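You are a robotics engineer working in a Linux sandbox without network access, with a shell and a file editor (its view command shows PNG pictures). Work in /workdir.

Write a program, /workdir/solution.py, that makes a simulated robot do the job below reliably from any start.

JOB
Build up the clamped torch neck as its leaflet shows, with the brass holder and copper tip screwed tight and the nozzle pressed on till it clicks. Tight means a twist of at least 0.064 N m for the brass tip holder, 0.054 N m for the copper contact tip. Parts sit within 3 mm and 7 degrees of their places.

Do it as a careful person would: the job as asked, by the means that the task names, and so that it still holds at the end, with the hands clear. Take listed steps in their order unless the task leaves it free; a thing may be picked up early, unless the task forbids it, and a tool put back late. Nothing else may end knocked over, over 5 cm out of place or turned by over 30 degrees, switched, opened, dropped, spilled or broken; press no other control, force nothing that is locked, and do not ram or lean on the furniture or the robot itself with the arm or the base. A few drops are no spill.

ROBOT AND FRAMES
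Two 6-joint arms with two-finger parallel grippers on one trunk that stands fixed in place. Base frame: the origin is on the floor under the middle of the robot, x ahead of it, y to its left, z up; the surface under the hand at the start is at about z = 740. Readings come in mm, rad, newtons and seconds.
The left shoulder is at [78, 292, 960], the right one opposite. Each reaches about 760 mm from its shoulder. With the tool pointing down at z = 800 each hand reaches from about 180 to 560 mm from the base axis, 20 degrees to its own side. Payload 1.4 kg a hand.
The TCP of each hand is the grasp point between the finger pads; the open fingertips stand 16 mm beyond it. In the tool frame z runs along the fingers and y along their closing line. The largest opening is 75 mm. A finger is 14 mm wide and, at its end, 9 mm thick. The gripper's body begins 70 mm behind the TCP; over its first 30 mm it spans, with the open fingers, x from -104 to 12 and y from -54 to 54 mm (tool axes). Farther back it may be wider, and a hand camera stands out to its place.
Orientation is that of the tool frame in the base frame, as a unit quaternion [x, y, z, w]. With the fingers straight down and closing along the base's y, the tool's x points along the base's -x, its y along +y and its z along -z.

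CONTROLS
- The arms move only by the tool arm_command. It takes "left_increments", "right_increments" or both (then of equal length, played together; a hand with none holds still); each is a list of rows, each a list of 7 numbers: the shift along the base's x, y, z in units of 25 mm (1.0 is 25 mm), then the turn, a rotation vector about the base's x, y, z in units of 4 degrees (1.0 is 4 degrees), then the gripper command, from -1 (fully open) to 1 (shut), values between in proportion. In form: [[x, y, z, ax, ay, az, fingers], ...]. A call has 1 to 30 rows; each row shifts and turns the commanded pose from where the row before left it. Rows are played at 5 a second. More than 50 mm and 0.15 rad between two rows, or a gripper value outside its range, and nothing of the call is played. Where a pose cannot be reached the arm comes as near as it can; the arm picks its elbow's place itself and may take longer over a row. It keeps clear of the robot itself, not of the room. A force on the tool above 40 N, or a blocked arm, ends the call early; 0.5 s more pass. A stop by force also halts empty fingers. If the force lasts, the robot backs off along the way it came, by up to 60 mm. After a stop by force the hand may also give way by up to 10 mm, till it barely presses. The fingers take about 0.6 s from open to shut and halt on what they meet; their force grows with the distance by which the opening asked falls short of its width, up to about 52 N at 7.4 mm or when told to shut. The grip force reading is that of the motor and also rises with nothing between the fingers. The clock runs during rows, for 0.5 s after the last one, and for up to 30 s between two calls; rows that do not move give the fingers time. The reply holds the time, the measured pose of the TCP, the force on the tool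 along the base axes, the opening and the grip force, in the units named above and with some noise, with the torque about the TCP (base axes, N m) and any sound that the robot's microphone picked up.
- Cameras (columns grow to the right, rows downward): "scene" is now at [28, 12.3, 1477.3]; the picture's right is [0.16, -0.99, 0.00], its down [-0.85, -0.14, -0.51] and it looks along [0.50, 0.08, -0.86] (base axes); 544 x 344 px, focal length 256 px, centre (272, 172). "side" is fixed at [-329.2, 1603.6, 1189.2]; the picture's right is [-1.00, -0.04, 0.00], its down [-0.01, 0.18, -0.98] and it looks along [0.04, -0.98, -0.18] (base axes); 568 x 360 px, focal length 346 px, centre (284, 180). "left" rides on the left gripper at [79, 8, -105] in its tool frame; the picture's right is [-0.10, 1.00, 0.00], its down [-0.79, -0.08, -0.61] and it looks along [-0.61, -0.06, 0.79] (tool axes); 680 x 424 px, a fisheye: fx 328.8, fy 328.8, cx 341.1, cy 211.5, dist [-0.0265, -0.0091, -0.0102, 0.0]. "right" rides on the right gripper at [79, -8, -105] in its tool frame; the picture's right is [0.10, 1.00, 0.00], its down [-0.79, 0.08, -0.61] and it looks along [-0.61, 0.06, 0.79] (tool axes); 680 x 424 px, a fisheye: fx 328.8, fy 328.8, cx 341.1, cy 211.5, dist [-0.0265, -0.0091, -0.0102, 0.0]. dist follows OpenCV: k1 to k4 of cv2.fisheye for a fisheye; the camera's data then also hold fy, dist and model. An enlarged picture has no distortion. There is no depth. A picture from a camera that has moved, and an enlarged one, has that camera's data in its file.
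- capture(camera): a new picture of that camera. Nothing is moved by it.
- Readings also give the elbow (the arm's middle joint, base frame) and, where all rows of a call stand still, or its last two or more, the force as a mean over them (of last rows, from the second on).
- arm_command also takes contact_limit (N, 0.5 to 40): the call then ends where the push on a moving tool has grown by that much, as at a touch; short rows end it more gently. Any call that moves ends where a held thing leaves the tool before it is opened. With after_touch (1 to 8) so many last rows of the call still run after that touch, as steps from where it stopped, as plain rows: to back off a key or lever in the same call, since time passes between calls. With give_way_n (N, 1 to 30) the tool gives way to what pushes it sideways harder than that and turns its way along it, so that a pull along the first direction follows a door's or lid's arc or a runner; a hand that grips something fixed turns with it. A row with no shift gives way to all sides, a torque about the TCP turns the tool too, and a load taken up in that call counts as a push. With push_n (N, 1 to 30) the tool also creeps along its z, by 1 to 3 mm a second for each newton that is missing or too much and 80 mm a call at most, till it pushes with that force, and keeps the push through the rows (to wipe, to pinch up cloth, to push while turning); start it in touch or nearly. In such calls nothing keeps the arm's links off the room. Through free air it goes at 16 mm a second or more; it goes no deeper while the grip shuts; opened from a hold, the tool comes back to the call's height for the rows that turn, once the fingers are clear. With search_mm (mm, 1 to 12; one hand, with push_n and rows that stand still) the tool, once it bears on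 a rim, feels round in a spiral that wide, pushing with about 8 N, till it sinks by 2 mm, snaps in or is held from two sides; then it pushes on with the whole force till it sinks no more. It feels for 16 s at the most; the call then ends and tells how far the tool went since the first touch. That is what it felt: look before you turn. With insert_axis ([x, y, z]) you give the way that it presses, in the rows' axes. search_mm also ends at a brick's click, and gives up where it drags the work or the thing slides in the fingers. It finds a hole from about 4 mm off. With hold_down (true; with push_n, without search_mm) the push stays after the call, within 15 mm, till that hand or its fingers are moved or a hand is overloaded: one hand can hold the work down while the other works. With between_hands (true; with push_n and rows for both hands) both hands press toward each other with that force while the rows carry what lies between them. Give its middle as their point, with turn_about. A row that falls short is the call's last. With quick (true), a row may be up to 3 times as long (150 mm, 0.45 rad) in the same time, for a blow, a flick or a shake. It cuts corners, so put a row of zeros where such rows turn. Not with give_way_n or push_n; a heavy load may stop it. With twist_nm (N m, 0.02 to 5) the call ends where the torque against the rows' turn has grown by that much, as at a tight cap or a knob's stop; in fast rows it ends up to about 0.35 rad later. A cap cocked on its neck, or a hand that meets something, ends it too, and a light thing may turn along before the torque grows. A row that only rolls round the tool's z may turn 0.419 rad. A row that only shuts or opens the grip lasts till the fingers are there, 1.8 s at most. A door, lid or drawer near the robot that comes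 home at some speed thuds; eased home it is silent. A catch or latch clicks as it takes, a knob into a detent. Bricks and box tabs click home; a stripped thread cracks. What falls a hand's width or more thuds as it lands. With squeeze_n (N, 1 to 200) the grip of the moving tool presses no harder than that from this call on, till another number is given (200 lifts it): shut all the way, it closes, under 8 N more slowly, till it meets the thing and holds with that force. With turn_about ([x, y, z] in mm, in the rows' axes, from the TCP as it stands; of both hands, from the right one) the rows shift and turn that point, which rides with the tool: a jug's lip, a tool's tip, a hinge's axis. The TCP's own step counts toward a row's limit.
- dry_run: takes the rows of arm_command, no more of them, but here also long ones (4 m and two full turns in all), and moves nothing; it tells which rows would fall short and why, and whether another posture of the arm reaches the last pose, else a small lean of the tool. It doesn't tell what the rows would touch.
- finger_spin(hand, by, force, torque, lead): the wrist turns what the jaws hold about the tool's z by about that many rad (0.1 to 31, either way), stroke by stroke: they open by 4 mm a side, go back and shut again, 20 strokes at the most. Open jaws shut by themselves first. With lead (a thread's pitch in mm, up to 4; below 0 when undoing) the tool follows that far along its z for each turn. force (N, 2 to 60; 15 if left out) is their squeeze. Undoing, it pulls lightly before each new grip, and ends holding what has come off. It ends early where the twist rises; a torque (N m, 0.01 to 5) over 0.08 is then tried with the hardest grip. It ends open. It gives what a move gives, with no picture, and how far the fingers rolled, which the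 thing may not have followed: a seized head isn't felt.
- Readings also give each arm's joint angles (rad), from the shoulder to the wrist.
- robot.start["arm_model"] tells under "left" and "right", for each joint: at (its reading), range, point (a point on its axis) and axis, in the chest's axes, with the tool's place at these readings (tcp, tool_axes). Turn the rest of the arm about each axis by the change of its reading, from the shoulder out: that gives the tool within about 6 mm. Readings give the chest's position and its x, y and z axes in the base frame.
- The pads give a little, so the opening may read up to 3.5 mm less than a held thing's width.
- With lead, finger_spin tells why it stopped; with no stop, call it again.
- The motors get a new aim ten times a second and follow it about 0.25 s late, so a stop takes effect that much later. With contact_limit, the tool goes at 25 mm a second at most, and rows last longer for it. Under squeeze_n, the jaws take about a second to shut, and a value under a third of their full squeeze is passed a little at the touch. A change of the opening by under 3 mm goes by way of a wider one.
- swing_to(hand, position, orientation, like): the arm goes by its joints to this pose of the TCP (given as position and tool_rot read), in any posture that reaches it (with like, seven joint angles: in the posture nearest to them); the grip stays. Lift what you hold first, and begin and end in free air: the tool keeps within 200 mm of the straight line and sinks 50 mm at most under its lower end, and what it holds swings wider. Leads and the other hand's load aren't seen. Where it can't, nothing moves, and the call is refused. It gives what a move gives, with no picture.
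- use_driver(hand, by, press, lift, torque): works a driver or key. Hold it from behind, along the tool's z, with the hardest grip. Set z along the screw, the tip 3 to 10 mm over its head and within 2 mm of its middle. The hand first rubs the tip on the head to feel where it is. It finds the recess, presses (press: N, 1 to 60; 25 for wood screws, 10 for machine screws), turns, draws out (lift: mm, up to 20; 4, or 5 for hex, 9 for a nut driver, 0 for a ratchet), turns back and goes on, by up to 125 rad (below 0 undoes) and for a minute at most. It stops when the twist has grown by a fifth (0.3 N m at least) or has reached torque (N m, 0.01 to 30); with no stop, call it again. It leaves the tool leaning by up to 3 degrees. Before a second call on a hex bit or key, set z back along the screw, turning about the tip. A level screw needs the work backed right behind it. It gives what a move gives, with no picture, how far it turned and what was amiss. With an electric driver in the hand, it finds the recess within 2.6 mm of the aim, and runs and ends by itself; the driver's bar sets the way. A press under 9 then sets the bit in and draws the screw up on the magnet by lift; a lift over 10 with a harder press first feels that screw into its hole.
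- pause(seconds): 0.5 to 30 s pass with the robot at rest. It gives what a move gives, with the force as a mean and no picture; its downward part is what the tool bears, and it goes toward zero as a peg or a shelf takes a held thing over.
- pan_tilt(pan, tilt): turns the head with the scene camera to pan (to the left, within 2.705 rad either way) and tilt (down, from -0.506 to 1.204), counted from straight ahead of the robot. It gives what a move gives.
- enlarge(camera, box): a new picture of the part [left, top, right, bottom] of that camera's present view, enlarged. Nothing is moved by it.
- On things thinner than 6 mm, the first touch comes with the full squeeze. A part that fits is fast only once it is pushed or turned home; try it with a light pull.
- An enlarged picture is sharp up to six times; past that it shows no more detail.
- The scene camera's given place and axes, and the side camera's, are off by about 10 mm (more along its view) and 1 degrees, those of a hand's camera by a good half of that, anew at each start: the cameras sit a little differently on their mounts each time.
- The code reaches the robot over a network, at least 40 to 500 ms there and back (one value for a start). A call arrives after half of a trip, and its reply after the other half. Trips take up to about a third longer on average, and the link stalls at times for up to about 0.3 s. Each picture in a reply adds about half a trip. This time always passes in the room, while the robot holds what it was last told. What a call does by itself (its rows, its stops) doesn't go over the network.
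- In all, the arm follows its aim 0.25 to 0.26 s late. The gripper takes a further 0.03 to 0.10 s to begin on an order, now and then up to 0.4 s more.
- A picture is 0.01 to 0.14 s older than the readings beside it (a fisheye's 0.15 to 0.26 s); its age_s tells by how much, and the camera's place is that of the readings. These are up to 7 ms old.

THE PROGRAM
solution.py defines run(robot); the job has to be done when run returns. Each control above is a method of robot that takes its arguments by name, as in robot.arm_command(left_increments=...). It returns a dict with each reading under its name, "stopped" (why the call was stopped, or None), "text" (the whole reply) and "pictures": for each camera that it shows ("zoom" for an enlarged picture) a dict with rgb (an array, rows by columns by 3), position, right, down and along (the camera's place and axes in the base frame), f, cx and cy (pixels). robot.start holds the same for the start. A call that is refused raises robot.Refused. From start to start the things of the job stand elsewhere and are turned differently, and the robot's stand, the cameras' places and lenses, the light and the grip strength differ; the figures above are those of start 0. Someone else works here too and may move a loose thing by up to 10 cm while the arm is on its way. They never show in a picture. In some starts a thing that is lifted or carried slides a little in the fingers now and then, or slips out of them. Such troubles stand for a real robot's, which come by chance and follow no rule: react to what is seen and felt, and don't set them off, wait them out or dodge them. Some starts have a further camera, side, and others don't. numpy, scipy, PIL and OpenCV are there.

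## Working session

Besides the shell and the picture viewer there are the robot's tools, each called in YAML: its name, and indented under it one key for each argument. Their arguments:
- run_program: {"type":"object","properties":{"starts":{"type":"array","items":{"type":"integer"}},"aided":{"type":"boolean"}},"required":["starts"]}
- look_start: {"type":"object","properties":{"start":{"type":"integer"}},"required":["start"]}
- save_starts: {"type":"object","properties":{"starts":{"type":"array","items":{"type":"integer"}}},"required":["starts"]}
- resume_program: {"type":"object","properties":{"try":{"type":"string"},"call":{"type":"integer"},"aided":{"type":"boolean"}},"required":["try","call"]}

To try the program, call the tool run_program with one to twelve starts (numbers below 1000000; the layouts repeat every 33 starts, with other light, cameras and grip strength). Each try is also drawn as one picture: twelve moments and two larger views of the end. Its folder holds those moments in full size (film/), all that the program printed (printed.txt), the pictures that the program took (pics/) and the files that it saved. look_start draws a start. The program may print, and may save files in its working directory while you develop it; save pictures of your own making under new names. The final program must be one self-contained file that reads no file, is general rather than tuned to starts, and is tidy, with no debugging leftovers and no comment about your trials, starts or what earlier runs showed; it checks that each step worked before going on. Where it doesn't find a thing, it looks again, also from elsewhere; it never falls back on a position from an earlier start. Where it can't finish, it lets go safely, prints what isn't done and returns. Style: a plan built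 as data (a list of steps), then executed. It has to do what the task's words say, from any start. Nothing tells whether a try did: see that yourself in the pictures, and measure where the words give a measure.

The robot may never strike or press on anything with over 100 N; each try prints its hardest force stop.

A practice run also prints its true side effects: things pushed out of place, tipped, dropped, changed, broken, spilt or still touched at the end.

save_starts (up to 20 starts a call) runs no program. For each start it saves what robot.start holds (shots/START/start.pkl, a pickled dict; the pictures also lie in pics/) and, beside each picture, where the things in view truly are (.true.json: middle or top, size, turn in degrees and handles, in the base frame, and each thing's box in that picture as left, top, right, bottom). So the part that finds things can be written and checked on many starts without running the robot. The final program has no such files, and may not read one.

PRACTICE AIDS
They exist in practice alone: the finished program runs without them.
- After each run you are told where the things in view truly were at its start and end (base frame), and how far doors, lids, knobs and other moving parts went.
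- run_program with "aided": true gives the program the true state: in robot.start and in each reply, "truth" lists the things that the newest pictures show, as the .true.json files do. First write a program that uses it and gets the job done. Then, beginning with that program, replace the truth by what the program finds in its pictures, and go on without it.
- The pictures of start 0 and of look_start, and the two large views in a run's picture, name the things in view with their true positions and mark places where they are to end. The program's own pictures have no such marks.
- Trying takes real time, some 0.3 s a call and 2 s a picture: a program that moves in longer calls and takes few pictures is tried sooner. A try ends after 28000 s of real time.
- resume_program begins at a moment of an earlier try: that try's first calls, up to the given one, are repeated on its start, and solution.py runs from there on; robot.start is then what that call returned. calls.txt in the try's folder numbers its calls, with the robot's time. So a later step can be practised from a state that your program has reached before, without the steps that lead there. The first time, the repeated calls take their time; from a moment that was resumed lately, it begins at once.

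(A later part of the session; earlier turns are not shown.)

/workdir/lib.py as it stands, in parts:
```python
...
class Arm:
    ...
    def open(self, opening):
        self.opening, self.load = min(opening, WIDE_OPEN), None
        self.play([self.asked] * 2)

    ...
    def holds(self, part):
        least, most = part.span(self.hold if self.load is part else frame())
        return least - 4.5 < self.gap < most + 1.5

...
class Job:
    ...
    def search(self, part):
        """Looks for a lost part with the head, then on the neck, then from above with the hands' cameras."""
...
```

View /workdir/v/a.png

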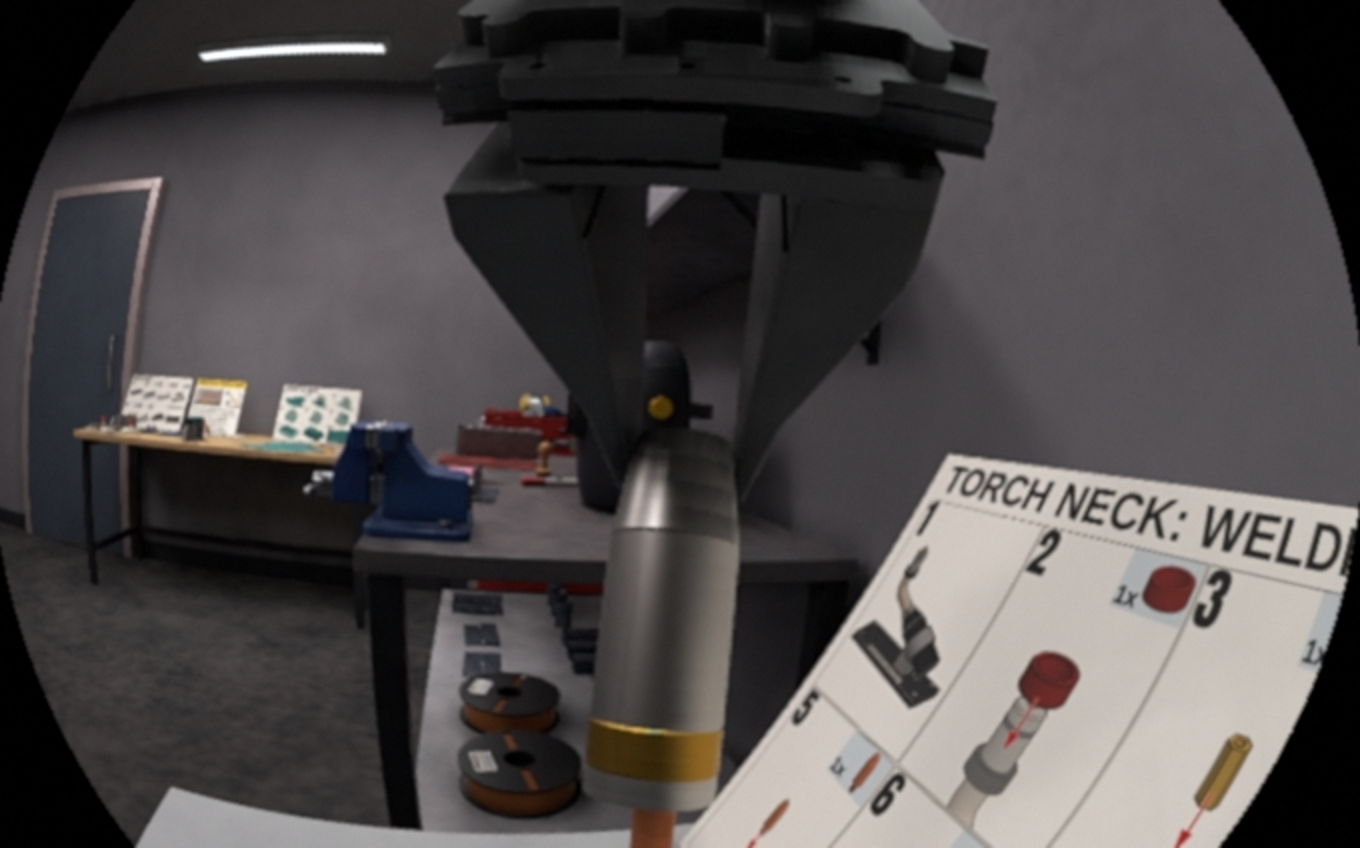

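```bash
cd /workdir
sed -n 75,157p src/c_vision.py; sed -n 110,227p src/e_bench.py; cat devrun.py dev.sol stress.sol
```

```text
    THOROUGH, QUICK = ((14, 160), (9, 160), (4, 30), (2.5, 1)), ((12, 40), (5, 10))

    def __init__(self, pairs, prior, covariance, start=None, rounds=THOROUGH):
        self.prior, self.stiffness = prior, np.linalg.inv(covariance)
        self.pose, self.score, self.count = prior if start is None else start, 0.0, 0
        self.information, self.random = np.zeros((6, 6)), np.random.default_rng(0)
        for reach, tries in rounds:
            found = [self.measure(view, shape, reach) for view, shape in pairs]
            found = [edges for edges in found if edges is not None]
            if sum(len(edges[0]) for edges in found) < 12:
                self.score = 0.0
                return
            self.improve(*(np.concatenate(column) for column in zip(*found)), reach, tries)

    def measure(self, view, shape, reach):
        points, pixels, normals = view.outline(shape, self.pose)
        if len(points):
            motions = list(np.eye(3)) + [np.cross(axis, points - self.pose[:3, 3]) for axis in np.eye(3)]
            slopes = [((view.project(points + 1e-4 * m) - pixels) * normals).sum(1) * 1e4 for m in motions]
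            return np.array(slopes).T, *view.edges_near(pixels, normals, reach), self.crowd(view, points, pixels)

    @staticmethod
    def crowd(view, points, pixels):
        """How many edge points share each one's spot in the picture; together they count as one."""
        spot = 0.3 * view.f / np.linalg.norm(points[0] - view.eye)
        return cKDTree(pixels).query_ball_point(pixels, spot, return_length=True)

    def improve(self, slopes, distance, clarity, crowd, reach, tries):
        """Pulls many scattered poses to the edges nearest them, and keeps the one that ends best."""
        self.count, stride = len(slopes), -(-len(slopes) // 160) if tries > 1 else 1
        slopes, distance, clarity, crowd = (column[::stride] for column in (slopes, distance, clarity, crowd))
        to_prior, worth = difference(self.prior, self.pose), stride / self.PIXEL_ERROR ** 2
        scatter = np.linalg.inv(slopes.T @ slopes / len(slopes) * (5 / reach) ** 2 + self.stiffness)
        steps = self.random.normal(size=(tries, 6)) @ np.linalg.cholesky(scatter).T
        steps *= np.linspace(0, 1.3, tries)[:, None]
        products = (slopes[:, :, None] * slopes[:, None]).reshape(-1, 36)
        for width in np.geomspace(0.3 * reach + 0.5, 0.9, 8):
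            miss = (distance.T[:, None] - steps @ slopes.T).astype(np.float32)
            trust = clarity.T[:, None].astype(np.float32) / (1 + (miss / np.float32(width)) ** 2) ** 2
            trust *= trust.max(0) / (trust.sum(0) + 1e-6) * worth
            information = (trust.sum(0) @ products).reshape(-1, 6, 6)
            pull = (trust * miss).sum(0) @ slopes + (to_prior - steps) @ self.stiffness
            steps = steps + np.linalg.solve(information + self.stiffness, pull[..., None])[..., 0]
        miss = distance.T[:, None] - steps @ slopes.T
        agreement = (clarity.T[:, None] * np.exp(-(miss / 1.2) ** 2)).max(0).sum(1)
        best = np.argmax(agreement * worth - 0.5 * (((steps - to_prior) @ self.stiffness) * (steps - to_prior)).sum(1))
        self.pose, self.information = nudged(self.pose, steps[best]), information[best]
        self.score = float(np.average((clarity.T * (abs(miss[:, best]) < 1.2)).max(0), weights=1 / crowd))


def candidates(view, shape, poses, radius):
    """Slides the outline of each pose over the picture; gives (match, moved pose), the best first."""
    found = []
    for pose in poses:
        distance = np.linalg.norm(pose[:3, 3] - view.eye)
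        margin = int(radius * view.f / distance / view.shrink) + 1
        _, pixels, normals = view.outline(shape, pose, 1.0, whole=True, hidden=radius > 10)
        if len(pixels) < 12:
            continue
        cells = np.round((pixels + 0.5) / view.shrink - 0.5).astype(int)
        low, size = cells.min(0), np.ptp(cells, axis=0) + 1
        if size.max() > 600:
            continue
        template = np.zeros((size[1], size[0], 2), np.float32)
        np.add.at(template, tuple((cells - low).T[::-1]),
                  np.c_[normals[:, 0] ** 2 - normals[:, 1] ** 2, 2 * normals[:, 0] * normals[:, 1]])
        window = cv2.warpAffine(view.field, np.c_[np.eye(2), margin - low], tuple(int(n) for n in size + 2 * margin))
        _, match, _, place = cv2.minMaxLoc(cv2.matchTemplate(window, template, cv2.TM_CCORR) / len(pixels))
        sight = view.ray(view.project(pose[:3, 3]) + (np.array(place) - margin) * view.shrink)
        found.append((match, frame(view.eye + sight * distance, pose[:3, :3])))
    return sorted(found, key=lambda item: -item[0])


def locate(view, shape, prior, covariance, radius, attitudes=(np.eye(3),)):
    """Finds a shape that may be off its prior pose by up to radius, and fits it."""
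    sight = prior[:3, 3] - view.eye
    steps = int(radius / (0.025 * np.linalg.norm(sight)) + 0.8)
    poses = [frame(view.eye + sight * 1.025 ** k, prior[:3, :3] @ R)
             for k in range(-steps, steps + 1) for R in attitudes]
    starts = [pose for _, pose in candidates(view, shape, poses, radius)[:4]] or [prior]
    fits = [Fit([(view, shape)], frame(prior[:3, 3], pose[:3, :3]), covariance, pose, Fit.QUICK) for pose in starts]
    best = max(fits, key=lambda fit: fit.score)
    return Fit([(view, shape)], best.prior, covariance, best.pose)

def hand_spheres(gap, sign):
    """Spheres (x, y, z, radius) that fill the fingers, the gripper's body and its camera, in the tool frame."""
    spheres = []
    for z, r, far in FINGER_ROWS:
        spheres += [(x, side * (gap / 2 + r), z, r) for x in np.linspace(7 - r, far, 4) for side in (1, -1)]
    spheres += [(x, y, z, 19) for x in np.linspace(-88, -4, 5) for y in np.linspace(-38, 38, 4) for z in (-86, -112)]
    spheres += [(84, -8 * sign, -112, 24), (55, -4 * sign, -122, 18), (25, 0, -125, 22), (-44, 0, -160, 48)]
    return np.array(spheres, float)


def placed(spheres, pose):
    return np.c_[carry(pose, spheres[:, :3]), spheres[:, 3]]


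def outside(beyond):
    return np.linalg.norm(np.maximum(beyond, 0), axis=1) + np.minimum(beyond.max(1), 0)


def to_box(points, middle, half):
    return outside(abs(points - middle) - half)


def to_cylinder(points, radius, low, high):
    x, y, z = points.T
    return outside(np.c_[np.hypot(x, y) - radius, np.maximum(low - z, z - high)])


def to_rod(points, a, b, radius):
    a, along = np.array(a), np.subtract(b, a)
    nearest = a + np.clip((points - a) @ along / (along @ along), 0, 1)[:, None] * along
    return np.linalg.norm(points - nearest, axis=1) - radius


def remoteness(points):
    """How far points lie beyond the stretch in which the nearer arm works with ease."""
    x, y, _ = np.transpose(points)
    return np.maximum(np.hypot(x - 60, abs(y) - 300) - 520, 0)


class Bench:
    """What is known of the bench: the neck's frame (x towards the leaflet), the peg board and the parts."""
    PEGS = ((-125, 8.7, 26), (0, 8.5, 18), (60, 6, 20), (125, 2.7, 18))
    ROBOT_STAND = frame([50, 0, 798])
    LEADS = ((-120, -700, -143), (125, 394, 22))

    def __init__(self, parts):
        self.parts, self.neck, self.board = parts, None, None

    @property
    def top(self):
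        return self.neck[:3, 3]

    @property
    def summit(self):
        """How high the neck's stud, or the highest part on it, stands over its top face."""
        return max([8.0] + [part.loose + part.length for part in self.parts if part.mounted])

    def spots(self, xs, ys):
        """Points on the table, from distances behind the neck and to its left."""
        return carry(self.neck, [[x, y, -NECK_HEIGHT] for x in xs for y in ys])

    def inland(self, points):
        """How far points are from the table's front edge and its left one, over which a part could roll."""
        x, y, _ = carry(inverse(self.neck), points).T
        return np.minimum(x + 272, 235 - y)

    def stack(self, shown=None):
        """The neck with the parts that are on it."""
        return Stack([(NECK, frame())] + [(part.shape, inverse(self.neck) @ part.pose)
                                          for part in self.parts if part.mounted], shown)

    def scenery(self, neck=True):
        """Everything known that can hide something, as (shape, pose)."""
        things = [(PLATE, self.neck), (NECK, self.neck)] * neck + [(BOARD, self.board)]
        things += [(part.shape, part.pose) for part in self.parts if neck or not part.mounted]
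        return [thing for thing in things if thing[1] is not None]

    def hidden(self, part, pose, eye):
        """The share of a part that other things hide from an eye."""
        things = Stack(self.scenery() + [(STAND, self.ROBOT_STAND)])
        return things.hides(carry(pose, part.skin(1.0)[::3]), eye, skip=part.shape).mean()

    def floor(self, point, R):
        """The height of what a part stands on that has its middle over this point; a leaning one reaches the table."""
        if 0.1 < abs(R[2, 2]) < 0.97:
            return TABLE
        if self.board is not None and (abs(carry(inverse(self.board), point)[:2]) < BOARD.limits[:2]).all():
            return TABLE + BOARD.length
        return TABLE + Plate.THICK * (abs(carry(inverse(self.neck), point) - Plate.CENTRE)[:2] < Plate.HALF).all()

    def distances(self, points, ignore=()):
        """The distance of each point from the nearest solid thing other than the table."""
        local = carry(inverse(self.neck), points)
        found = [to_box(points, carry(self.ROBOT_STAND, STAND.length / 2 * UP), STAND.limits[[0, 1, 4]] / [1, 1, 2]),
                 to_box(local, *self.LEADS), to_box(local, Plate.CENTRE, np.r_[Plate.HALF, Plate.THICK]),
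                 to_cylinder(abs(local - Plate.CENTRE) - Plate.BOLT, 4.6, 0, 3.5)]
        found += [to_rod(local, *rod) for rod in Plate.BODY]
        if NECK not in ignore:
            found += [to_cylinder(local, r, -52, top) for r, top in ((13.5, -28), (10, 0), (3, 8))]
        if self.board is not None:
            local = carry(inverse(self.board), points)
            found.append(to_box(local, 0, BOARD.limits[[0, 1, 4]]))
            found += [to_cylinder(local - [x, 0, 0], r, 0, top) for x, r, top in self.PEGS]
        found += [to_cylinder(carry(inverse(part.pose), points), part.radius, 0, part.length)
                  for part in self.parts if part.pose is not None and part.shape not in ignore]
        return np.min(found, 0) - 0.8

    def clearance(self, spheres, ignore=()):
        return (np.minimum(self.distances(spheres[:, :3], ignore), spheres[:, 2] - TABLE) - spheres[:, 3]).min()

    def intrusion(self, spheres):
        """How deep spheres reach into the bench's back row, where the leaflet and the welding sets stand."""
        x, y, z = carry(inverse(self.neck), spheres[:, :3]).T
        height, r = z + NECK_HEIGHT, spheres[:, 3]
        leaflet = np.min([x - 35 - 0.45 * height, 275 - height, 240 - y], 0) + r
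        welders = np.min([x - 20, -240 - y, 320 - height], 0) + r
        return max(0.0, leaflet.max(), welders.max())
"""Development wrapper: logs what lib does. solution.py = 'from devrun import *'."""
from dbg import *
import sys,lib,time,builtins,traceback
IMS=[];S={'n':0,'job':None,'t0':time.time()}
LOG=open('log.txt','w') if os.getcwd()!='/workdir' else None
def log(*a):
    j=S['job'];print('[%d %.0fs]'%(S['n'],j.link.readings['time'] if j else 0),*a,file=LOG,flush=True)
def both(*a): builtins.print(*a);log(*a)
lib.print=lambda *a:(log if str(a[0]).startswith('Done') else both)(*a)
def wrap(owner,name,after=None,before=None):
    f=getattr(owner,name)
    def g(*a,**k):
        if before: before(*a,**k)
        r=f(*a,**k)
        if after: after(r,*a,**k)
        return r
    setattr(owner,name,g)
def tr(part):
    t=truth(S['job'].link,part.name);return t and (t['centre'],t['yaw'],t['tilt'],t['foot_top_z'])
def keep(tag,view,items):
    im=np.ascontiguousarray(draw(view,items));im=cv2.resize(im,None,fx=.5,fy=.5,interpolation=cv2.INTER_AREA)
    cv2.putText(im,'%d %s'%(S['n'],tag),(2,12),0,.4,(255,255,0));os.makedirs('ims',exist_ok=True);Image.fromarray(im).save('ims/%04d.png'%S['n'])
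def counted(self,control,**k):
    S['n']+=1
wrap(lib.Link,'call',before=counted,after=lambda r,self,control,**k:[log('  !!',control,l) for l in r['text'].split('\n') if l.startswith(('heard','stopped')) or 'fall short' in l or 'out of reach' in l])
wrap(lib.Arm,'look',lambda v,*a,**k:S.update(view=v))
wrap(lib.Arm,'learn',before=lambda arm,v,f:(log('  neck',arm.side[0],dd(f.pose,arm.bench.neck),'%.2f'%f.score,f.count),keep('neck %.2f'%f.score,v,[(arm.bench.stack(1),f.pose)])))
wrap(lib,'sight_neck',lambda r,arm,*a,**k:r or (log('  NECK NOT SEEN'),keep('NO neck',S['view'],[(NECK,arm.bench.neck)])))
wrap(lib.Arm,'find_fingers',lambda r,arm:(log('  fingers',r,dd(arm.fingers,frame())),keep('fingers',S['view'],[(Fingers(arm.gap),S['view'].pose@inverse(arm.mount)@arm.fingers)])))
wrap(lib,'see_part',lambda f,arm,part,pose,*a:(log('  see',part.name,'held' if arm.load else 'on' if part.mounted else 'loose',dd(f.pose,pose),'%.2f'%f.score,f.count,'| rel',f.pose[:3,3]-arm.bench.top,'gap',arm.gap,tr(part)),keep('%s %.2f'%(part.name[-6:],f.score),S['view'],[(part.shape,f.pose)])))
def desc(arm,g,part):
    h=inverse(g.foot)@g.hand;lean=np.degrees(np.arctan2(-h[2,0],-h[2,2]));tips=carry(h,FINGERTIP)
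    return f"{arm.side[0]} c{g.cost:.0f} l{lean:.0f} lo{tips[:,2].min():.0f} o{g.opening-2*part.radius:.0f} p{purchase(part,h):.0f} {show(g.hand)}"
wrap(lib,'plan_fetch',lambda r,arms,part,*a:log(' plan',part.name,r and desc(r[0],r[1],part),r and r[2] and 'RELAY '+show(r[2].foot),'at',carry(inverse(arms[0].bench.neck),part.middle(part.pose)).round()))
wrap(lib,'plan_push',lambda r,arms,part:both(' plan PUSH',part.name,r[0].side,show(r[1]),r[2]))
def foot(arm):
    top=arm.bench.top;Rr=rotation(-arm.outward(top)*UP);P=arm.pose@arm.hold
    return np.r_[Rr@(P[:3,3]-top),np.degrees((Rr@P[:3,2])[:2])]
wrap(lib.Arm,'follow',lambda r,arm,poses,*a,**k:arm.load and np.linalg.norm(foot(arm)[:2])<15 and log('   foot',foot(arm),'miss',dd(arm.pose,poses[-1])[:3],'F',arm.read('force')))
wrap(lib.Arm,'shut',lambda r,arm,sq:S.get('w') or log('  shut gap',arm.gap,arm.read('grasp_force'),'miss',dd(arm.pose,arm.aim)[:3],'F',arm.read('force')))
wrap(lib.Arm,'settle',lambda r,arm,goal,*a:log('  settled',dd(arm.pose,goal)[:3],'F',arm.read('force')))
wrap(lib.Arm,'touch_down',lambda r,arm,goal,*a:log('  touched',dd(arm.pose,goal)[:3],'F',arm.read('force')))
wrap(lib.Arm,'travel',lambda r,arm,*a:log('  travel',arm.side[0],arm.q,'shift',arm.shift))
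wrap(lib.Job,'look_over',lambda r,job,*a:[log(' found',p.name,p.pose is not None and (p.middle(p.pose),round(tilt_of(p.pose)/DEG)),tr(p)) for p in job.bench.parts if not p.mounted])
wrap(lib.Finder,'find',lambda r,F,part,*a:log('  merit',part.name,'%.2f'%r[0]))
wrap(lib.Wrench,'stroke',lambda r,w,start,*a,**k:(S.update(w=0),log('  stroke %.0f..%.0f'%(start/DEG,w.angle/DEG),np.array(r[0]),r[1],np.array(S['g']),'miss',S['m'])),lambda *a,**k:S.update(w=1,g=[]))
wrap(lib.Wrench,'turn',lambda r,w,*a,**k:S.get('w') and (S['g'].append(w.arm.gap),S.update(m=dd(w.arm.pose,w.arm.aim)[:3])))
wrap(lib.Arm,'push',lambda r,arm,pose,f:log('  push',-f[2],'z %.1f'%(arm.pose[2,3]-arm.bench.top[2]),dd(arm.pose,pose),'F',arm.read('force')))
wrap(lib.Wrench,'__init__',lambda r,w,*a,**k:log(' wrench lean',w.lean))
wrap(lib.Job,'__init__',lambda r,job,robot:S.update(job=job))
def snapshot(job,*step):
    k=[tuple(s[1:]) for s in lib.PLAN].index(step) if step in [tuple(s[1:]) for s in lib.PLAN] else 99
    r,w=job.link.robot,getattr(job.head,'wide',None);job.link.robot=job.head.wide=None
    ids={id(getattr(lib,n)):n for n in('NECK','RING','HOLDER','DIFFUSER','TIP','NOZZLE')}
    class P(pickle.Pickler):
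        def persistent_id(s,o): return ids.get(id(o))
    P(open('step%d.pkl'%k,'wb')).dump((job.link,job,S['n']));job.link.robot,job.head.wide=r,w
    log('STEP',k,'real %.0f'%(time.time()-S['t0']))
wrap(lib.Job,'attempt',before=snapshot)
_play=lib.Arm.play
def play(arm,aims,*a,**k):
    if arm.load is not None and arm.load.name in S.get('drop',[]) and len(aims)>9:
        S['drop'].remove(arm.load.name);rng=np.random.default_rng(int(arm.link.readings['time']*10))
        _play(arm,aims[:rng.integers(1,len(aims)-2)]);o=arm.opening;arm.opening=arm.gap+6
        log('DROP',arm.load.name,carry(inverse(arm.bench.neck),arm.pose[:3,3])+143*UP)
        _play(arm,[arm.asked]*4);arm.opening=o;_play(arm,[arm.asked]*4)
        S['force']=S.get('pushes');raise Trouble('test drop')
    return _play(arm,aims,*a,**k)
lib.Arm.play=play
_pf=lib.plan_fetch
def pf(arms,part,*a):
    if S.get('force') and part.lifted: S['force']=False;return None
    return _pf(arms,part,*a)
lib.plan_fetch=pf
class Abort(Exception): pass
def shown(*a):
    S['lost']=S.get('lost',0)+('nowhere' in a[0] or 'neither' in a[0])+1.5*('no good grip' in a[0])
    if S['lost']>=3:
        both(*a);snapshot(S['job']);raise Abort()
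    if sys.exc_info()[0] not in (None,Trouble): log(traceback.format_exc())
    (log if str(a[0]).startswith('Done') or 'test drop' in a[0] else both)(*a)
lib.print=shown
def run(robot,resume=None,steps=None,drop=(),pushes=False):
    S['pushes']=pushes
    S['drop']=[NAMES[n].replace('conical ','') for n in drop]
    if resume:
        link,job,S['n']=load(resume,robot);S['job']=job
        for a in job.arms: a.steady,a.random=False,np.random.default_rng(0)
        for p,new in zip(job.bench.parts,torch_parts()): p.way,p.low,p.letdowns=new.way,new.low,getattr(p,'letdowns',[])
    else: job=lib.Job(robot)
    try:
        for k in steps or range(len(lib.PLAN)):
            if not job.attempt(*lib.PLAN[k][1:]):
                both('NOT DONE',lib.PLAN[k][0]);job.attempt(lib.Job.let_go);return
        both('ALL DONE real %.0f s, %d calls'%(time.time()-S['t0'],S['n']))
    except Abort: both('ABORTED')
    except Exception: both(traceback.format_exc())
import sys; sys.path.insert(0,'/workdir')
import devrun
def run(robot): devrun.run(robot)
import sys,os; sys.path.insert(0,'/workdir')
import devrun
def run(robot):
    n=int(os.getcwd().split('start')[-1])
    devrun.run(robot,drop=[['ring','tip'],['holder','nozzle'],['diffuser','nozzle']][n%3] if n!=31 else [],pushes=n%2==0 )
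```

```bash
cd /workdir && grep -hE "Trouble" runs/04[1468]_*/printed.txt runs/049_*/printed.txt runs/05[1467]_*/printed.txt | sed -E 's/insulator ring|brass tip holder|gas diffuser|copper contact tip/P/' | sort | uniq -c | sort -rn | head -40; grep -lE "between the fingers|left the tool|stopped short|lies badly" runs/04[1468]_*/printed.txt runs/049_*/printed.txt runs/05[1467]_*/printed.txt | while read f; do echo "$f: $(grep -E 'between the fingers|stopped short|lies badly' $f | sort | uniq -c | tr -s ' ' | tr '\n' ';' | cut -c1-260)"; done
```

```text
     18 Trouble: the nozzle is nowhere to be seen.
     17 Trouble: the P is not where it was.
     15 Trouble: there is no clear way for the right arm.
     15 Trouble: the right arm stopped short: out of reach.
      9 Trouble: the P lies badly in the fingers.
      9 Trouble: no good grip has been found on the P.
      4 Trouble: the P is not between the fingers.
      3 Trouble: no grip has been found for the nozzle.
      2 Trouble: the nozzle is not where it was.
      2 Trouble: the nozzle is not between the fingers.
      2 Trouble: the left arm stopped short: stopped in row 3 (left hand): the held thing left the tool; the commanded pose is now the measured one.
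      2 Trouble: the P is upside down.
      2 Trouble: no grip has been found for the P.
      1 Trouble: the right hand finds no grip on the P.
      1 Trouble: the right arm would meet the robot's body.
      1 Trouble: the right arm stopped short: stopped in row 29 (right hand): the arm was blocked (forearm on something outside); the commanded pose is now the measured one.
      1 Trouble: the nozzle cannot be made out between the fingers.
      1 Trouble: the left arm stopped short: stopped in row 9 (left hand): the held thing left the tool; the commanded pose is now the measured one.
      1 Trouble: the left arm stopped short: stopped in row 8 (left hand): the held thing left the tool; the commanded pose is now the measured one.
      1 Trouble: the left arm stopped short: stopped in row 4 (left hand): the held thing left the tool; the commanded pose is now the measured one.
      1 Trouble: the P cannot be made out between the fingers.
      1 Trouble: arm_command was refused: row 3 steps farther than a row can; nothing moved.
runs/041_start12/printed.txt:  1 Trouble: the brass tip holder lies badly in the fingers.; 1 Trouble: the nozzle is not between the fingers.;
runs/041_start14/printed.txt:  1 Trouble: the copper contact tip lies badly in the fingers.;
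runs/041_start9/printed.txt:  1 Trouble: the right arm stopped short: stopped in row 29 (right hand): the arm was blocked (forearm on something outside); the commanded pose is now the measured one.;
runs/046_start36/printed.txt:  15 Trouble: the right arm stopped short: out of reach.;
runs/046_start39/printed.txt:  1 Trouble: the nozzle cannot be made out between the fingers.;
runs/046_start41/printed.txt:  1 Trouble: the gas diffuser lies badly in the fingers.;
runs/048_start31/printed.txt:  2 Trouble: the gas diffuser lies badly in the fingers.; 1 Trouble: the left arm stopped short: stopped in row 8 (left hand): the held thing left the tool; the commanded pose is now the measured one.;
runs/049_start31/printed.txt:  1 Trouble: the left arm stopped short: stopped in row 9 (left hand): the held thing left the tool; the commanded pose is now the measured one.;
runs/049_start41/printed.txt:  1 Trouble: the gas diffuser lies badly in the fingers.;
runs/049_start6/printed.txt:  1 Trouble: the insulator ring cannot be made out between the fingers.;
runs/051_start107/printed.txt:  1 Trouble: the insulator ring lies badly in the fingers.;
runs/051_start111/printed.txt:  3 Trouble: the brass tip holder is not between the fingers.; 1 Trouble: the brass tip holder lies badly in the fingers.; 2 Trouble: the left arm stopped short: stopped in row 3 (left hand): the held thing left the tool; the commanded pose is now the measured 
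runs/054_start58/printed.txt:  1 Trouble: the gas diffuser is not between the fingers.; 1 Trouble: the gas diffuser lies badly in the fingers.;
runs/057_start209/printed.txt:  1 Trouble: the nozzle is not between the fingers.;
```

```bash
cd /workdir && python - <<'E'
import glob,re,numpy as np
for f in sorted(glob.glob('runs/04[1469]_*/log.txt')+glob.glob('runs/05[46]_*/log.txt')):
    for l in open(f):
        m=re.search(r'see (.*) held \[([^\]]*)\] ([\d.]+) (\d+).*gap ([\d.]+)',l)
        if m:
            d=np.array(m[2].split(),float)
            if np.linalg.norm(d[:3])>5.5 or np.linalg.norm(d[3:5])>12: print(f[5:-8],l.split(']')[0],m[1][-8:],d,m[3],m[5])
E
grep -n -B8 -A6 "not between" runs/041_start12/log.txt | cut -c1-200 | head -40
```

```text
041_start12 [115 169s p holder [ -0.55   0.31  -0.88 -27.32   1.51   0.44] 0.77 11.0
041_start12 [223 329s p holder [  0.63   0.15  -0.51 -25.04   0.    -0.03] 0.74 10.9
041_start14 [403 662s tact tip [  5.86   2.72  -0.56   5.76 -12.23   0.  ] 0.99 7.7
041_start19 [488 738s nozzle [-5.800e-01 -6.300e-01 -1.283e+01  4.300e-01 -1.110e+00  1.000e-02] 0.77 25.6
044_start45 [122 194s p holder [-0.26  0.09 -1.97 19.55 19.63 -0.57] 0.87 11.2
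046_start39 [532 966s nozzle [ -0.36  -0.47 -12.68  -0.03   0.18   0.  ] 0.50 25.4
046_start39 [538 981s nozzle [ -0.31  -0.5  -12.63  -0.46   0.33   0.  ] 0.53 25.4
046_start45 [125 187s p holder [-0.32 -0.1  -1.01 28.66  0.39 -0.18] 0.85 10.7
049_start41 [384 663s tact tip [ 6.23  0.97  5.03 -0.02 -3.11  0.09] 0.66 8.4
049_start6 [72 112s tor ring [-3.41  3.98  9.25 -0.56 -0.23 -0.39] 0.54 27.1
054_start111 [801 1189s nozzle [ 2.41  0.56 10.88  0.06 -3.34 -0.27] 0.45 25.8
054_start111 [802 1189s nozzle [-4.58  3.49  1.6   0.33  5.59  0.52] 0.31 25.8
054_start111 [814 1214s nozzle [ 1.3   0.28 11.22  0.63 -3.3  -0.18] 0.45 25.8
054_start111 [815 1214s nozzle [-1.89 -9.04 -0.05  0.23  0.47  0.08] 0.30 25.8
054_start146 [581 911s nozzle [-4.63 -1.39 11.44  1.28  0.51  0.23] 0.43 25.6
054_start146 [582 911s nozzle [ 2.93 -3.24 -4.07 -3.72  7.32 -0.03] 0.38 25.6
056_start87 [515 868s nozzle [-2.700e+00  2.500e-01 -1.223e+01  2.200e-01  1.020e+00  1.000e-02] 0.80 25.8
056_start93 [271 455s diffuser [-5.9  -5.43 -2.07 -0.85  1.65 -0.03] 0.94 17.9
056_start93 [492 828s nozzle [-0.69 -0.31 10.47  0.6  -0.66 -0.  ] 0.45 25.5
056_start93 [493 828s nozzle [ 4.67 -8.65 -2.51 -1.54  5.04  0.  ] 0.25 25.5
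056_start93 [499 838s nozzle [-4.100e-01  1.000e-02  1.075e+01  1.310e+00 -1.920e+00 -1.000e-02] 0.42 25.5
056_start93 [500 838s nozzle [ 7.72 -4.75 -2.47 -3.31  3.69  0.03] 0.31 25.5
056_start93 [507 851s nozzle [ 1.3   0.95 11.97  3.52 -5.01  0.21] 0.52 25.5
056_start93 [508 851s nozzle [ 5.6   4.52 -3.19  1.9   1.22  0.37] 0.38 25.5
056_start95 [478 691s nozzle [ 0.25  0.33 11.08 -1.92 -0.92 -0.  ] 0.42 25.7
056_start95 [479 691s nozzle [  5.36 -15.33  -2.84  24.17  -4.07  -0.41] 0.37 25.7
243-[572 875s]   see nozzle loose [-0.64  2.06  1.71 -0.09  0.32 -0.  ] 0.83 650 | rel [-204.12  129.38 -141.25] gap 41.5 ([313.0, 69.0, 778.0], -87.0, 0, [740.0, 816.0])
244-[572 875s]  plan nozzle r c1 l45 lo16 o14 p29 [313.83  55.24 772.26] z[-10.49  39.13] yaw -75.0 None
245-[576 880s]   see nozzle loose [-0.49  0.23  0.07 -0.97  0.06 -0.  ] 0.85 512 | rel [-204.02  127.58 -142.93] gap 41.5 ([313.0, 69.0, 778.0], -87.0, 0, [740.0, 816.0])
246-[579 885s]   shut gap 25.5 54.0 miss [ 0.49  0.49 -0.14] F [ 0.2 -0.1  1.7]
247-[582 888s]   see nozzle held [ 0.43 -0.81 -0.06 -0.39 -0.39  0.  ] 0.70 376 | rel [-204.27  125.53 -111.36] gap 25.5 ([312.0, 67.0, 809.0], -87.0, 0, [771.0, 847.0])
248-[583 888s]   see nozzle held [ 0.49 -1.12 -0.05 -0.72 -0.46  0.01] 0.70 377 | rel [-204.21  125.22 -111.35] gap 25.5 ([312.0, 67.0, 809.0], -87.0, 0, [771.0, 847.0])
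249-[585 896s]   travel r [0.48 0.42 1.44 0.51 1.58 0.01] shift [0. 0. 0.]
250-[587 897s]   neck r [ 0.65 -1.33 -0.47 -0.03 -0.01 -0.05] 0.91 98
251:[587 897s] Trouble: the nozzle is not between the fingers.
252-[591 906s]   travel r [-0.    0.01  0.88  1.51  1.57  0.  ] shift [-0.46  1.09  0.49]
253-[609 906s]   merit nozzle 0.62
254-[609 906s]  found nozzle (array([ 472.7 , -283.44,  755.12]), 87) ([515.0, -58.0, 916.0], -170.0, 2, [877.0, 955.0])
255-[611 946s]   travel r [0.48 0.21 1.91 0.34 1.58 0.01] shift [-0.46  1.09  0.49]
256-[613 947s]   neck r [-0.55  0.04 -0.14  0.02  0.08  0.01] 0.77 265
257-[614 947s]   see nozzle loose [-1.11 -0.58  0.87  0.2  -0.43  0.  ] 0.80 650 | rel [-1.11 -0.58 -4.13] gap 33.4 ([515.0, -58.0, 916.0], -170.0, 2, [877.0, 955.0])
```

```bash
cd /workdir && sed -n 1,74p src/c_vision.py; sed -n 1,59p src/g_calibrate.py; grep -n -B3 -A6 "left the tool" runs/049_start31/log.txt | cut -c1-220 | head -30; grep -n -B5 -A2 "not between" runs/054_start58/log.txt | cut -c1-200; grep -n "holds(" src/*.py
```

```text
# ---------------------------------------------------------------- fitting shapes to pictures

def camera_pose(picture):
    u, _, vt = np.linalg.svd(np.array([picture["right"], picture["down"], picture["along"]], float).T)
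    return frame(picture["position"], u @ vt)


class View:
    """An undistorted picture, the pose of its camera, and the things in it that may hide others."""

    def __init__(self, picture, pose, blockers=(), shrink=3):
        self.rgb, self.pose, self.blockers, self.shrink = np.asarray(picture["rgb"]), pose, list(blockers), shrink
        self.f, self.centre = picture["f"], np.array([picture["cx"], picture["cy"]]) - 0.5
        smooth = cv2.GaussianBlur(self.rgb.astype(np.float32), (0, 0), 1.0)
        self.level = cv2.GaussianBlur(smooth.mean(-1), (0, 0), 3) + 25
        self.gradient = [cv2.Sobel(smooth, -1, 1 - k, k) / 8 for k in (0, 1)]
        self.small = cv2.resize(self.rgb.astype(np.float32), None, fx=1 / shrink, fy=1 / shrink,
                                interpolation=cv2.INTER_AREA)
        gx, gy = (cv2.Sobel(np.log(self.small + 25), -1, 1 - k, k) / 8 for k in (0, 1))
        xx, yy, xy = (gx * gx).sum(-1), (gy * gy).sum(-1), (gx * gy).sum(-1)
        self.field = (np.dstack([xx - yy, 2 * xy]) / (xx + yy + 0.02 ** 2)[..., None]).astype(np.float32)

    @property
    def eye(self):
        return self.pose[:3, 3]

    def project(self, points):
        local = (points - self.eye) @ self.pose[:3, :3]
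        return self.centre + self.f * local[..., :2] / local[..., 2:]

    def ray(self, pixels):
        flat = (np.asarray(pixels, float) - self.centre) / self.f
        return unit(np.concatenate([flat, np.ones(flat.shape[:-1] + (1,))], -1) @ self.pose[:3, :3].T)

    def shows(self, pixels, border=4):
        return ((pixels > border) & (pixels < np.array(self.rgb.shape[1::-1]) - border)).all(-1)

    def outline(self, shape, pose, step=0.6, whole=False, hidden=False):
        """The visible edge points of a shape: in space, in the picture, and their normals in the picture."""
        points, directions = shape.edges(carry(inverse(pose), self.eye), step)
        points, directions = carry(pose, points), directions @ pose[:3, :3].T
        keep = np.ones(len(points), bool) if whole else self.shows(self.project(points))
        for blocker, place in self.blockers:
            if blocker is not shape and not hidden:
                back = inverse(place)
                keep &= ~blocker.hides(carry(back, points), carry(back, self.eye))
        points, directions = points[keep], directions[keep]
        pixels = self.project(points)
        along = unit(self.project(points + 0.01 * directions) - pixels)
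        return points, pixels, along[:, ::-1] * [-1, 1]

    def edges_near(self, pixels, normals, reach, most=5):
        """The picture's edges along each point's normal: their distances, and how clear they are (0 to 1)."""
        offsets = np.arange(-reach - 0.5, reach + 0.51, 0.5)
        across = 0
        for aside in (-1.5, 0, 1.5):
            at = pixels[:, None] + offsets[:, None] * normals[:, None] + aside * (normals[:, ::-1] * [1, -1])[:, None]
            across = across + sum(cv2.remap(self.gradient[k], at.astype(np.float32), None, cv2.INTER_LINEAR)
                                  * normals[:, k, None, None] for k in (0, 1)) / 3
        strength = np.linalg.norm(across, axis=-1)
        left, middle, right = strength[:, :-2], strength[:, 1:-1], strength[:, 2:]
        level = cv2.remap(self.level, at.astype(np.float32), None, cv2.INTER_LINEAR, borderValue=255)
        peaks = middle * ((middle >= left) & (middle > right)) / level[:, 1:-1]
        between = 0.5 * (left - right) / np.minimum(left - 2 * middle + right, -1e-9)
        distance, clarity = offsets[1:-1] + 0.5 * np.clip(between, -1, 1), np.clip((peaks - 0.006) / 0.02, 0, 1)
        best = np.argsort(-peaks, axis=1)[:, :most]
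        return np.take_along_axis(distance, best, 1), np.take_along_axis(clarity, best, 1)


class Fit:
    """The pose at which shapes lie best on the edges in some views, given a prior pose and its covariance."""
    PIXEL_ERROR = 2.5


# ---------------------------------------------------------------- what a hand's camera measures

SEEN = 0.58     # the share of a shape's edges that must show


def facing(point, yaw, lean, back):
    """A hand pose whose camera sees the point between the fingertips, this far beyond them."""
    R = leaning(yaw, lean)
    return frame(point - back * R @ unit([-79, 0, 105]), R)


def sight_neck(arm, with_plate=False):
    """Looks at the neck and learns from it; gives whether it was seen."""
    bench, doubt = arm.bench, spread(30, 4)
    if arm.sightings:
        slopes = arm.chain.slopes(arm.q, bench.top)
        doubt = 4 * slopes @ arm.uncertainty @ slopes.T + spread(1.2, 0.4)
    radius, arm.shift = min(60.0, 3 + 1.5 * np.sqrt(np.diag(doubt)[:3].max())), np.zeros(3)
    close, bare = arm.look(carry(bench.neck, [[0, 0, 8], [0, 0, -38]]), radius + 14, neck=False), bench.stack(shown=1)
    fit = locate(close, bench.stack() if radius > 10 else bare, bench.neck, doubt, radius)
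    if radius > 10:
        fit = Fit([(close, bare)], bench.neck, doubt, fit.pose)
    if fit.score < SEEN:
        return False
    if with_plate:
        wide = arm.look(carry(fit.pose, Plate.CENTRE + [[0, 95, 0], [0, -95, 0]]), 50, neck=False)
        top = fit.pose[:3, 3]
        turns = [turned(fit.pose, angle * DEG, top) for angle in range(-8, 9, 2)]
        starts = [frame(top, swing(moved[:3, :3] @ Plate.CENTRE, carry(moved, Plate.CENTRE) - top) @ moved[:3, :3])
                  for _, moved in candidates(wide, PLATE, turns, 14)[:3]]
        both = [Fit([(close, bare), (wide, PLATE)], bench.neck, doubt, start) for start in starts]
        fit = max([fit] + both, key=lambda found: (found is not fit and found.score > 0.7) + found.score)
    arm.learn(close, fit)
    return True


def face(arm, point, turn, lean, back, margin=24.0):
    """Brings the hand to where its camera sees a point, or further back if need be; gives whether it could."""
    spheres = hand_spheres(arm.opening, arm.chain.sign)
    for more in (0, 25, 50, 90, 140, 200):
        pose = facing(point, arm.outward(point) + turn * DEG, lean * DEG, back + more)
        if arm.reach(pose) > 0.08 and arm.bench.clearance(placed(spheres, pose)) > 25 and arm.crowding(pose) < CROWDED:
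            with suppress(NoWay):
                arm.travel(pose, margin)
                return True
    return False


def calibrate(arm):
    """Learns an arm's errors from looks at the neck, first from afar and then from the postures of the work."""
    top, fingers_seen, arm.opening = arm.bench.top, False, 40.0
    for look in ((0, 15, 130), (35, 10, 110), (-35, 10, 110), (0, 30, 80), (20, 25, 170), (-20, 25, 170)):
        if len(arm.sightings) < 4 and face(arm, top, *look, 24 if arm.sightings else 60):
            sight_neck(arm, with_plate=True)
    if len(arm.sightings) < 2:
        raise Trouble(f"the {arm.side} hand's camera does not find the neck")
    for look in ((30, 40, 30), (-30, 40, 30), (-55, 55, 30), (0, 50, 30), (55, 55, 30)):
205-[478 808s]   settled [-0.06  0.17  0.22] F [-1.2 -0.2  0.8]
206-[479 810s]   shut gap 26.0 55.0 miss [ 0.57 -0.53  0.03] F [-2.5  0.2  0.3]
207-[482 813s]   see nozzle held [ 1.    0.05 -0.35 -0.33 -0.39  0.  ] 0.79 376 | rel [  25.36 -101.63 -110.81] gap 26.0 ([473.0, 240.0, 810.0], -1.0, 1, [772.0, 848.0])
208:[484 817s]   !! arm_command stopped in row 9 (left hand): the held thing left the tool; the commanded pose is now the measured one
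209:[484 817s] Trouble: the left arm stopped short: stopped in row 9 (left hand): the held thing left the tool; the commanded pose is now the measured one.
210-[489 827s]   travel l [-0.   -0.    0.91  1.49  1.57  0.01] shift [0. 0. 0.]
211-[503 827s]   merit nozzle 0.34
212-[503 827s]  found nozzle False ([418.0, 253.0, 754.0], -127.0, 90, [740.0, 767.0])
213-[505 870s]   travel l [-0.1  -0.29  2.38  0.38  1.59  0.01] shift [0. 0. 0.]
214-[507 871s]   neck l [-0.22  0.03 -0.18  0.21 -0.12  0.  ] 0.94 262
215-[508 871s]   see nozzle loose [ 5.47 -3.29  4.39  0.45  0.51  0.  ] 0.58 216 | rel [ 5.47 -3.29 -0.61] gap 12.1 ([418.0, 253.0, 754.0], -127.0, 90, [740.0, 767.0])
189-[437 750s]  plan gas diffuser r c26 l76 lo18 o7 p4 [ 502.99 -167.01  762.11] z[ 14.37 -13.88] yaw -93.8 None at [ -53. -148. -133.]
190-[441 756s]   see gas diffuser loose [-0.42 -0.34  0.2  -0.71  0.    0.02] 0.74 241 | rel [ -55.39 -159.64 -132.8 ] gap 27.2 ([503.0, -173.0, 750.0], -180.0, 90, [736.0, 764.0])
191-[447 765s]   settled [2.97 1.52 2.85] F [-6.8 -0.9  7.4]
192-[452 770s]   touched [3.69 2.01 1.54] F [-5.8 -0.6  7.6]
193-[453 772s]   shut gap 0.0 43.2 miss [2.82 2.74 0.94] F [-6.9 -2.   8.7]
194:[454 774s] Trouble: the gas diffuser is not between the fingers.
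195-[459 784s]   travel r [-0.02  0.    0.9   1.51  1.55 -0.02] shift [-1.76  2.65 -0.46]
196-[472 784s]   merit copper contact tip 0.86
src/f_arm.py:188:    def holds(self, part):
src/g_calibrate.py:102:    if not arm.holds(arm.load):
src/k_work.py:61:    if not arm.holds(part):
src/k_work.py:170:        if not self.arm.holds(self.part):
src/l_job.py:123:            if arm.load is not None and arm.holds(arm.load):
```

```bash
cd /workdir && python - <<'E'
import glob,re,numpy as np,collections
D=collections.defaultdict(list)
for f in sorted(glob.glob('runs/04[1469]_*/log.txt')+glob.glob('runs/05[0456]_*/log.txt')):
    g=None
    for l in open(f):
        m=re.search(r'shut gap ([\d.-]+)',l)
        if m: g=float(m[1]);continue
        m=re.search(r'see (.*) held \[([^\]]*)\] ([\d.]+) (\d+).*gap ([\d.]+)',l)
        if m and g is not None:
            D[m[1]].append((g,float(m[5])));g=None
        if 'Trouble' in l and g is not None: print(f[5:-8],g,l.strip()[:100]);g=None
for k,v in D.items():
    v=np.array(v);print(k,len(v),'shut',np.percentile(v[:,0],[0,2,50,98,100]),'after',np.percentile(v[:,1],[0,2,50,98,100]),'diff',abs(v[:,0]-v[:,1]).max())
E
cat dbg.py | head -80
```

```text
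050_start10 26.0 [707 1268s] Trouble: the left arm stopped short: stopped in row 6 (left hand): the held thing left t
050_start10 25.1 [807 1496s] Trouble: the nozzle is not between the fingers.
050_start10 25.7 [937 1939s] Trouble: the nozzle is not between the fingers.
054_start58 0.0 [454 774s] Trouble: the gas diffuser is not between the fingers.
insulator ring 99 shut [26.6 26.7 27.1 27.8 27.9] after [26.6 26.7 27.1 27.8 27.9] diff 0.3000000000000007
brass tip holder 102 shut [10.5 10.6 10.9 12.6 25.4] after [10.5 10.6 10.9 12.6 25.4] diff 1.6999999999999993
gas diffuser 95 shut [17.5 17.6 18.  18.5 23.6] after [17.5 17.6 18.  18.5 23.6] diff 0.3000000000000007
copper contact tip 91 shut [ 7.6   7.6   8.3  32.52 32.9 ] after [ 7.4   7.6   8.3  32.52 32.9 ] diff 0.5
nozzle 96 shut [25.2 25.2 25.7 26.2 26.2] after [ 0.  25.2 25.7 26.2 26.2] diff 25.2
from lib import *
from PIL import Image
import pickle
np.set_printoptions(precision=2,suppress=True,linewidth=170)
def draw(view,items,zoom=1,crop=None,flip=True,gamma=0.75):
    im=cv2.resize(view.rgb,None,fx=zoom,fy=zoom,interpolation=cv2.INTER_CUBIC)
    im=(255*(im/255.)**gamma).astype(np.uint8);pts=[]
    for shape,pose in items:
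        _,px,n=view.outline(shape,pose,0.6)
        if not len(px): continue
        d,w=[x[:,0] for x in view.edges_near(px,n,1.5)];pts.append(px)
        for uv,r,ww in zip(px,d,w):
            u,v=np.round((uv+.5)*zoom-.5).astype(int)
            cv2.circle(im,(int(u),int(v)),1 if zoom>1 else 0,(0,255,0) if abs(r)<1.2 and ww>.3 else (255,0,255),-1)
    if crop and pts:
        p=np.vstack(pts);c=((p.min(0)+p.max(0))/2*zoom).astype(int);w,h=crop
        im=np.pad(im,((h,h),(w,w),(0,0)))[c[1]+h-h//2:c[1]+h+h//2,c[0]+w-w//2:c[0]+w+w//2]
    return im[::-1,::-1] if flip else im
def sheet(ims,cols,path='/workdir/v/a.png'):
    h=max(i.shape[0] for i in ims);w=max(i.shape[1] for i in ims);rows=-(-len(ims)//cols)
    W=np.zeros((rows*h,cols*w,3),np.uint8)
    for k,i in enumerate(ims): W[k//cols*h:k//cols*h+i.shape[0],k%cols*w:k%cols*w+i.shape[1]]=i
    Image.fromarray(W).save(path)
import lib,os,copy
NAMES={'ring':'insulator ring','holder':'brass tip holder','diffuser':'gas diffuser','tip':'copper contact tip','nozzle':'conical nozzle'}
mkparts=torch_parts
def truth(link,name):
    return next((t for t in link.readings.get('truth',[]) if name in t['name']),None)
def from_truth(link,bench):
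    for p in bench.parts:
        t=truth(link,p.name)
        if t and not p.mounted: p.pose=frame([*t['centre'][:2],t['foot_top_z'][0]],rotation(UP*t['yaw']*DEG))
    t=truth(link,'blue peg board')
    if t: bench.board=frame([*t['centre'][:2],740],rotation(UP*t['yaw']*DEG))
def save(name,link,*objs):
    r=link.robot;link.robot=None
    ids={id(getattr(lib,n)):n for n in('NECK','RING','HOLDER','DIFFUSER','TIP','NOZZLE')}
    class P(pickle.Pickler):
        def persistent_id(s,o): return ids.get(id(o))
    P(open(name,'wb')).dump((link,)+objs);link.robot=r

def load(name,robot):
    class U(pickle.Unpickler):
        def persistent_load(s,n): return getattr(lib,n)
    o=U(open(name,'rb')).load();o[0].robot=robot
    if robot is not None: o[0].readings.update({k:v for k,v in robot.start.items() if k!='pictures'})
    return o
def show(T): return f"{T[:3,3]} z{np.degrees(T[:2,2])} yaw {np.degrees(heading(T[:3,0])):.1f}"
def dd(a,b): return difference(a,b)*[1,1,1,57.3,57.3,57.3]
import json,glob
def picfile(path):
    p=json.load(open(path[:-4]+'.json'));p['rgb']=np.asarray(Image.open(path).convert('RGB'));return p
NECKS={0:(558,-25,0),1:(558,75,0),2:(558,75,0),3:(558,-25,0),5:(558,175,0),6:(508,25,0),8:(518,-59,-45),9:(518,-59,-45),10:(508,25,0),11:(589,-59,-45),12:(518,-59,-45),13:(483,-307,-45),14:(589,-59,-45),15:(508,75,0),16:(412,448,45),17:(558,25,0),18:(508,125,0),19:(589,-59,-45)}
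def surveys(which=None):
    for n in which or NECKS:
        pics,T=pickle.load(open(sorted(glob.glob(f'/workdir/runs/03[012]_start{n}/survey.pkl'))[-1],'rb'))
        yield n,[View(*p,shrink=2) for p in pics],T
def callpic(run,call):
    calls=[l.split() for l in open(f'/workdir/runs/{run}/calls.txt') if l[0].isdigit()]
    k=sum(c[-1] in('capture','enlarge') for c in calls if int(c[0])<=call)
    fs=[f for f in sorted(glob.glob(f'/workdir/runs/{run}/pics/*.png'),key=lambda f:int(os.path.basename(f).split('_')[0])) if not os.path.basename(f).startswith('000')]
    return picfile(fs[k-1])
def replay(job,run,first):
    """Makes the link hand out the recorded pictures from this call on."""
    n=[first-1];calls={int(l.split()[0]):l.split()[-1] for l in open(f'/workdir/runs/{run}/calls.txt') if l[0].isdigit()}
    def call(control,**k):
        n[0]+=1
        while calls[n[0]]!=control: n[0]+=1
        p=callpic(run,n[0]) if control in('capture','enlarge') else None
        return {'pictures':{'scene':p,'zoom':p},'text':'','stopped':None}
    job.link.call=call
def near(view,shape,pose,half=38,zoom=4):
    c=np.round(view.project(carry(pose,[0,0,10]))).astype(int);x0,y0=np.maximum(c-half,0)
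    v=View({'rgb':np.ascontiguousarray(view.rgb[y0:y0+2*half,x0:x0+2*half]),'f':view.f,'cx':view.centre[0]+.5-x0,'cy':view.centre[1]+.5-y0},view.pose,view.blockers)
    return draw(v,[(shape,pose)],zoom,None,False)
```

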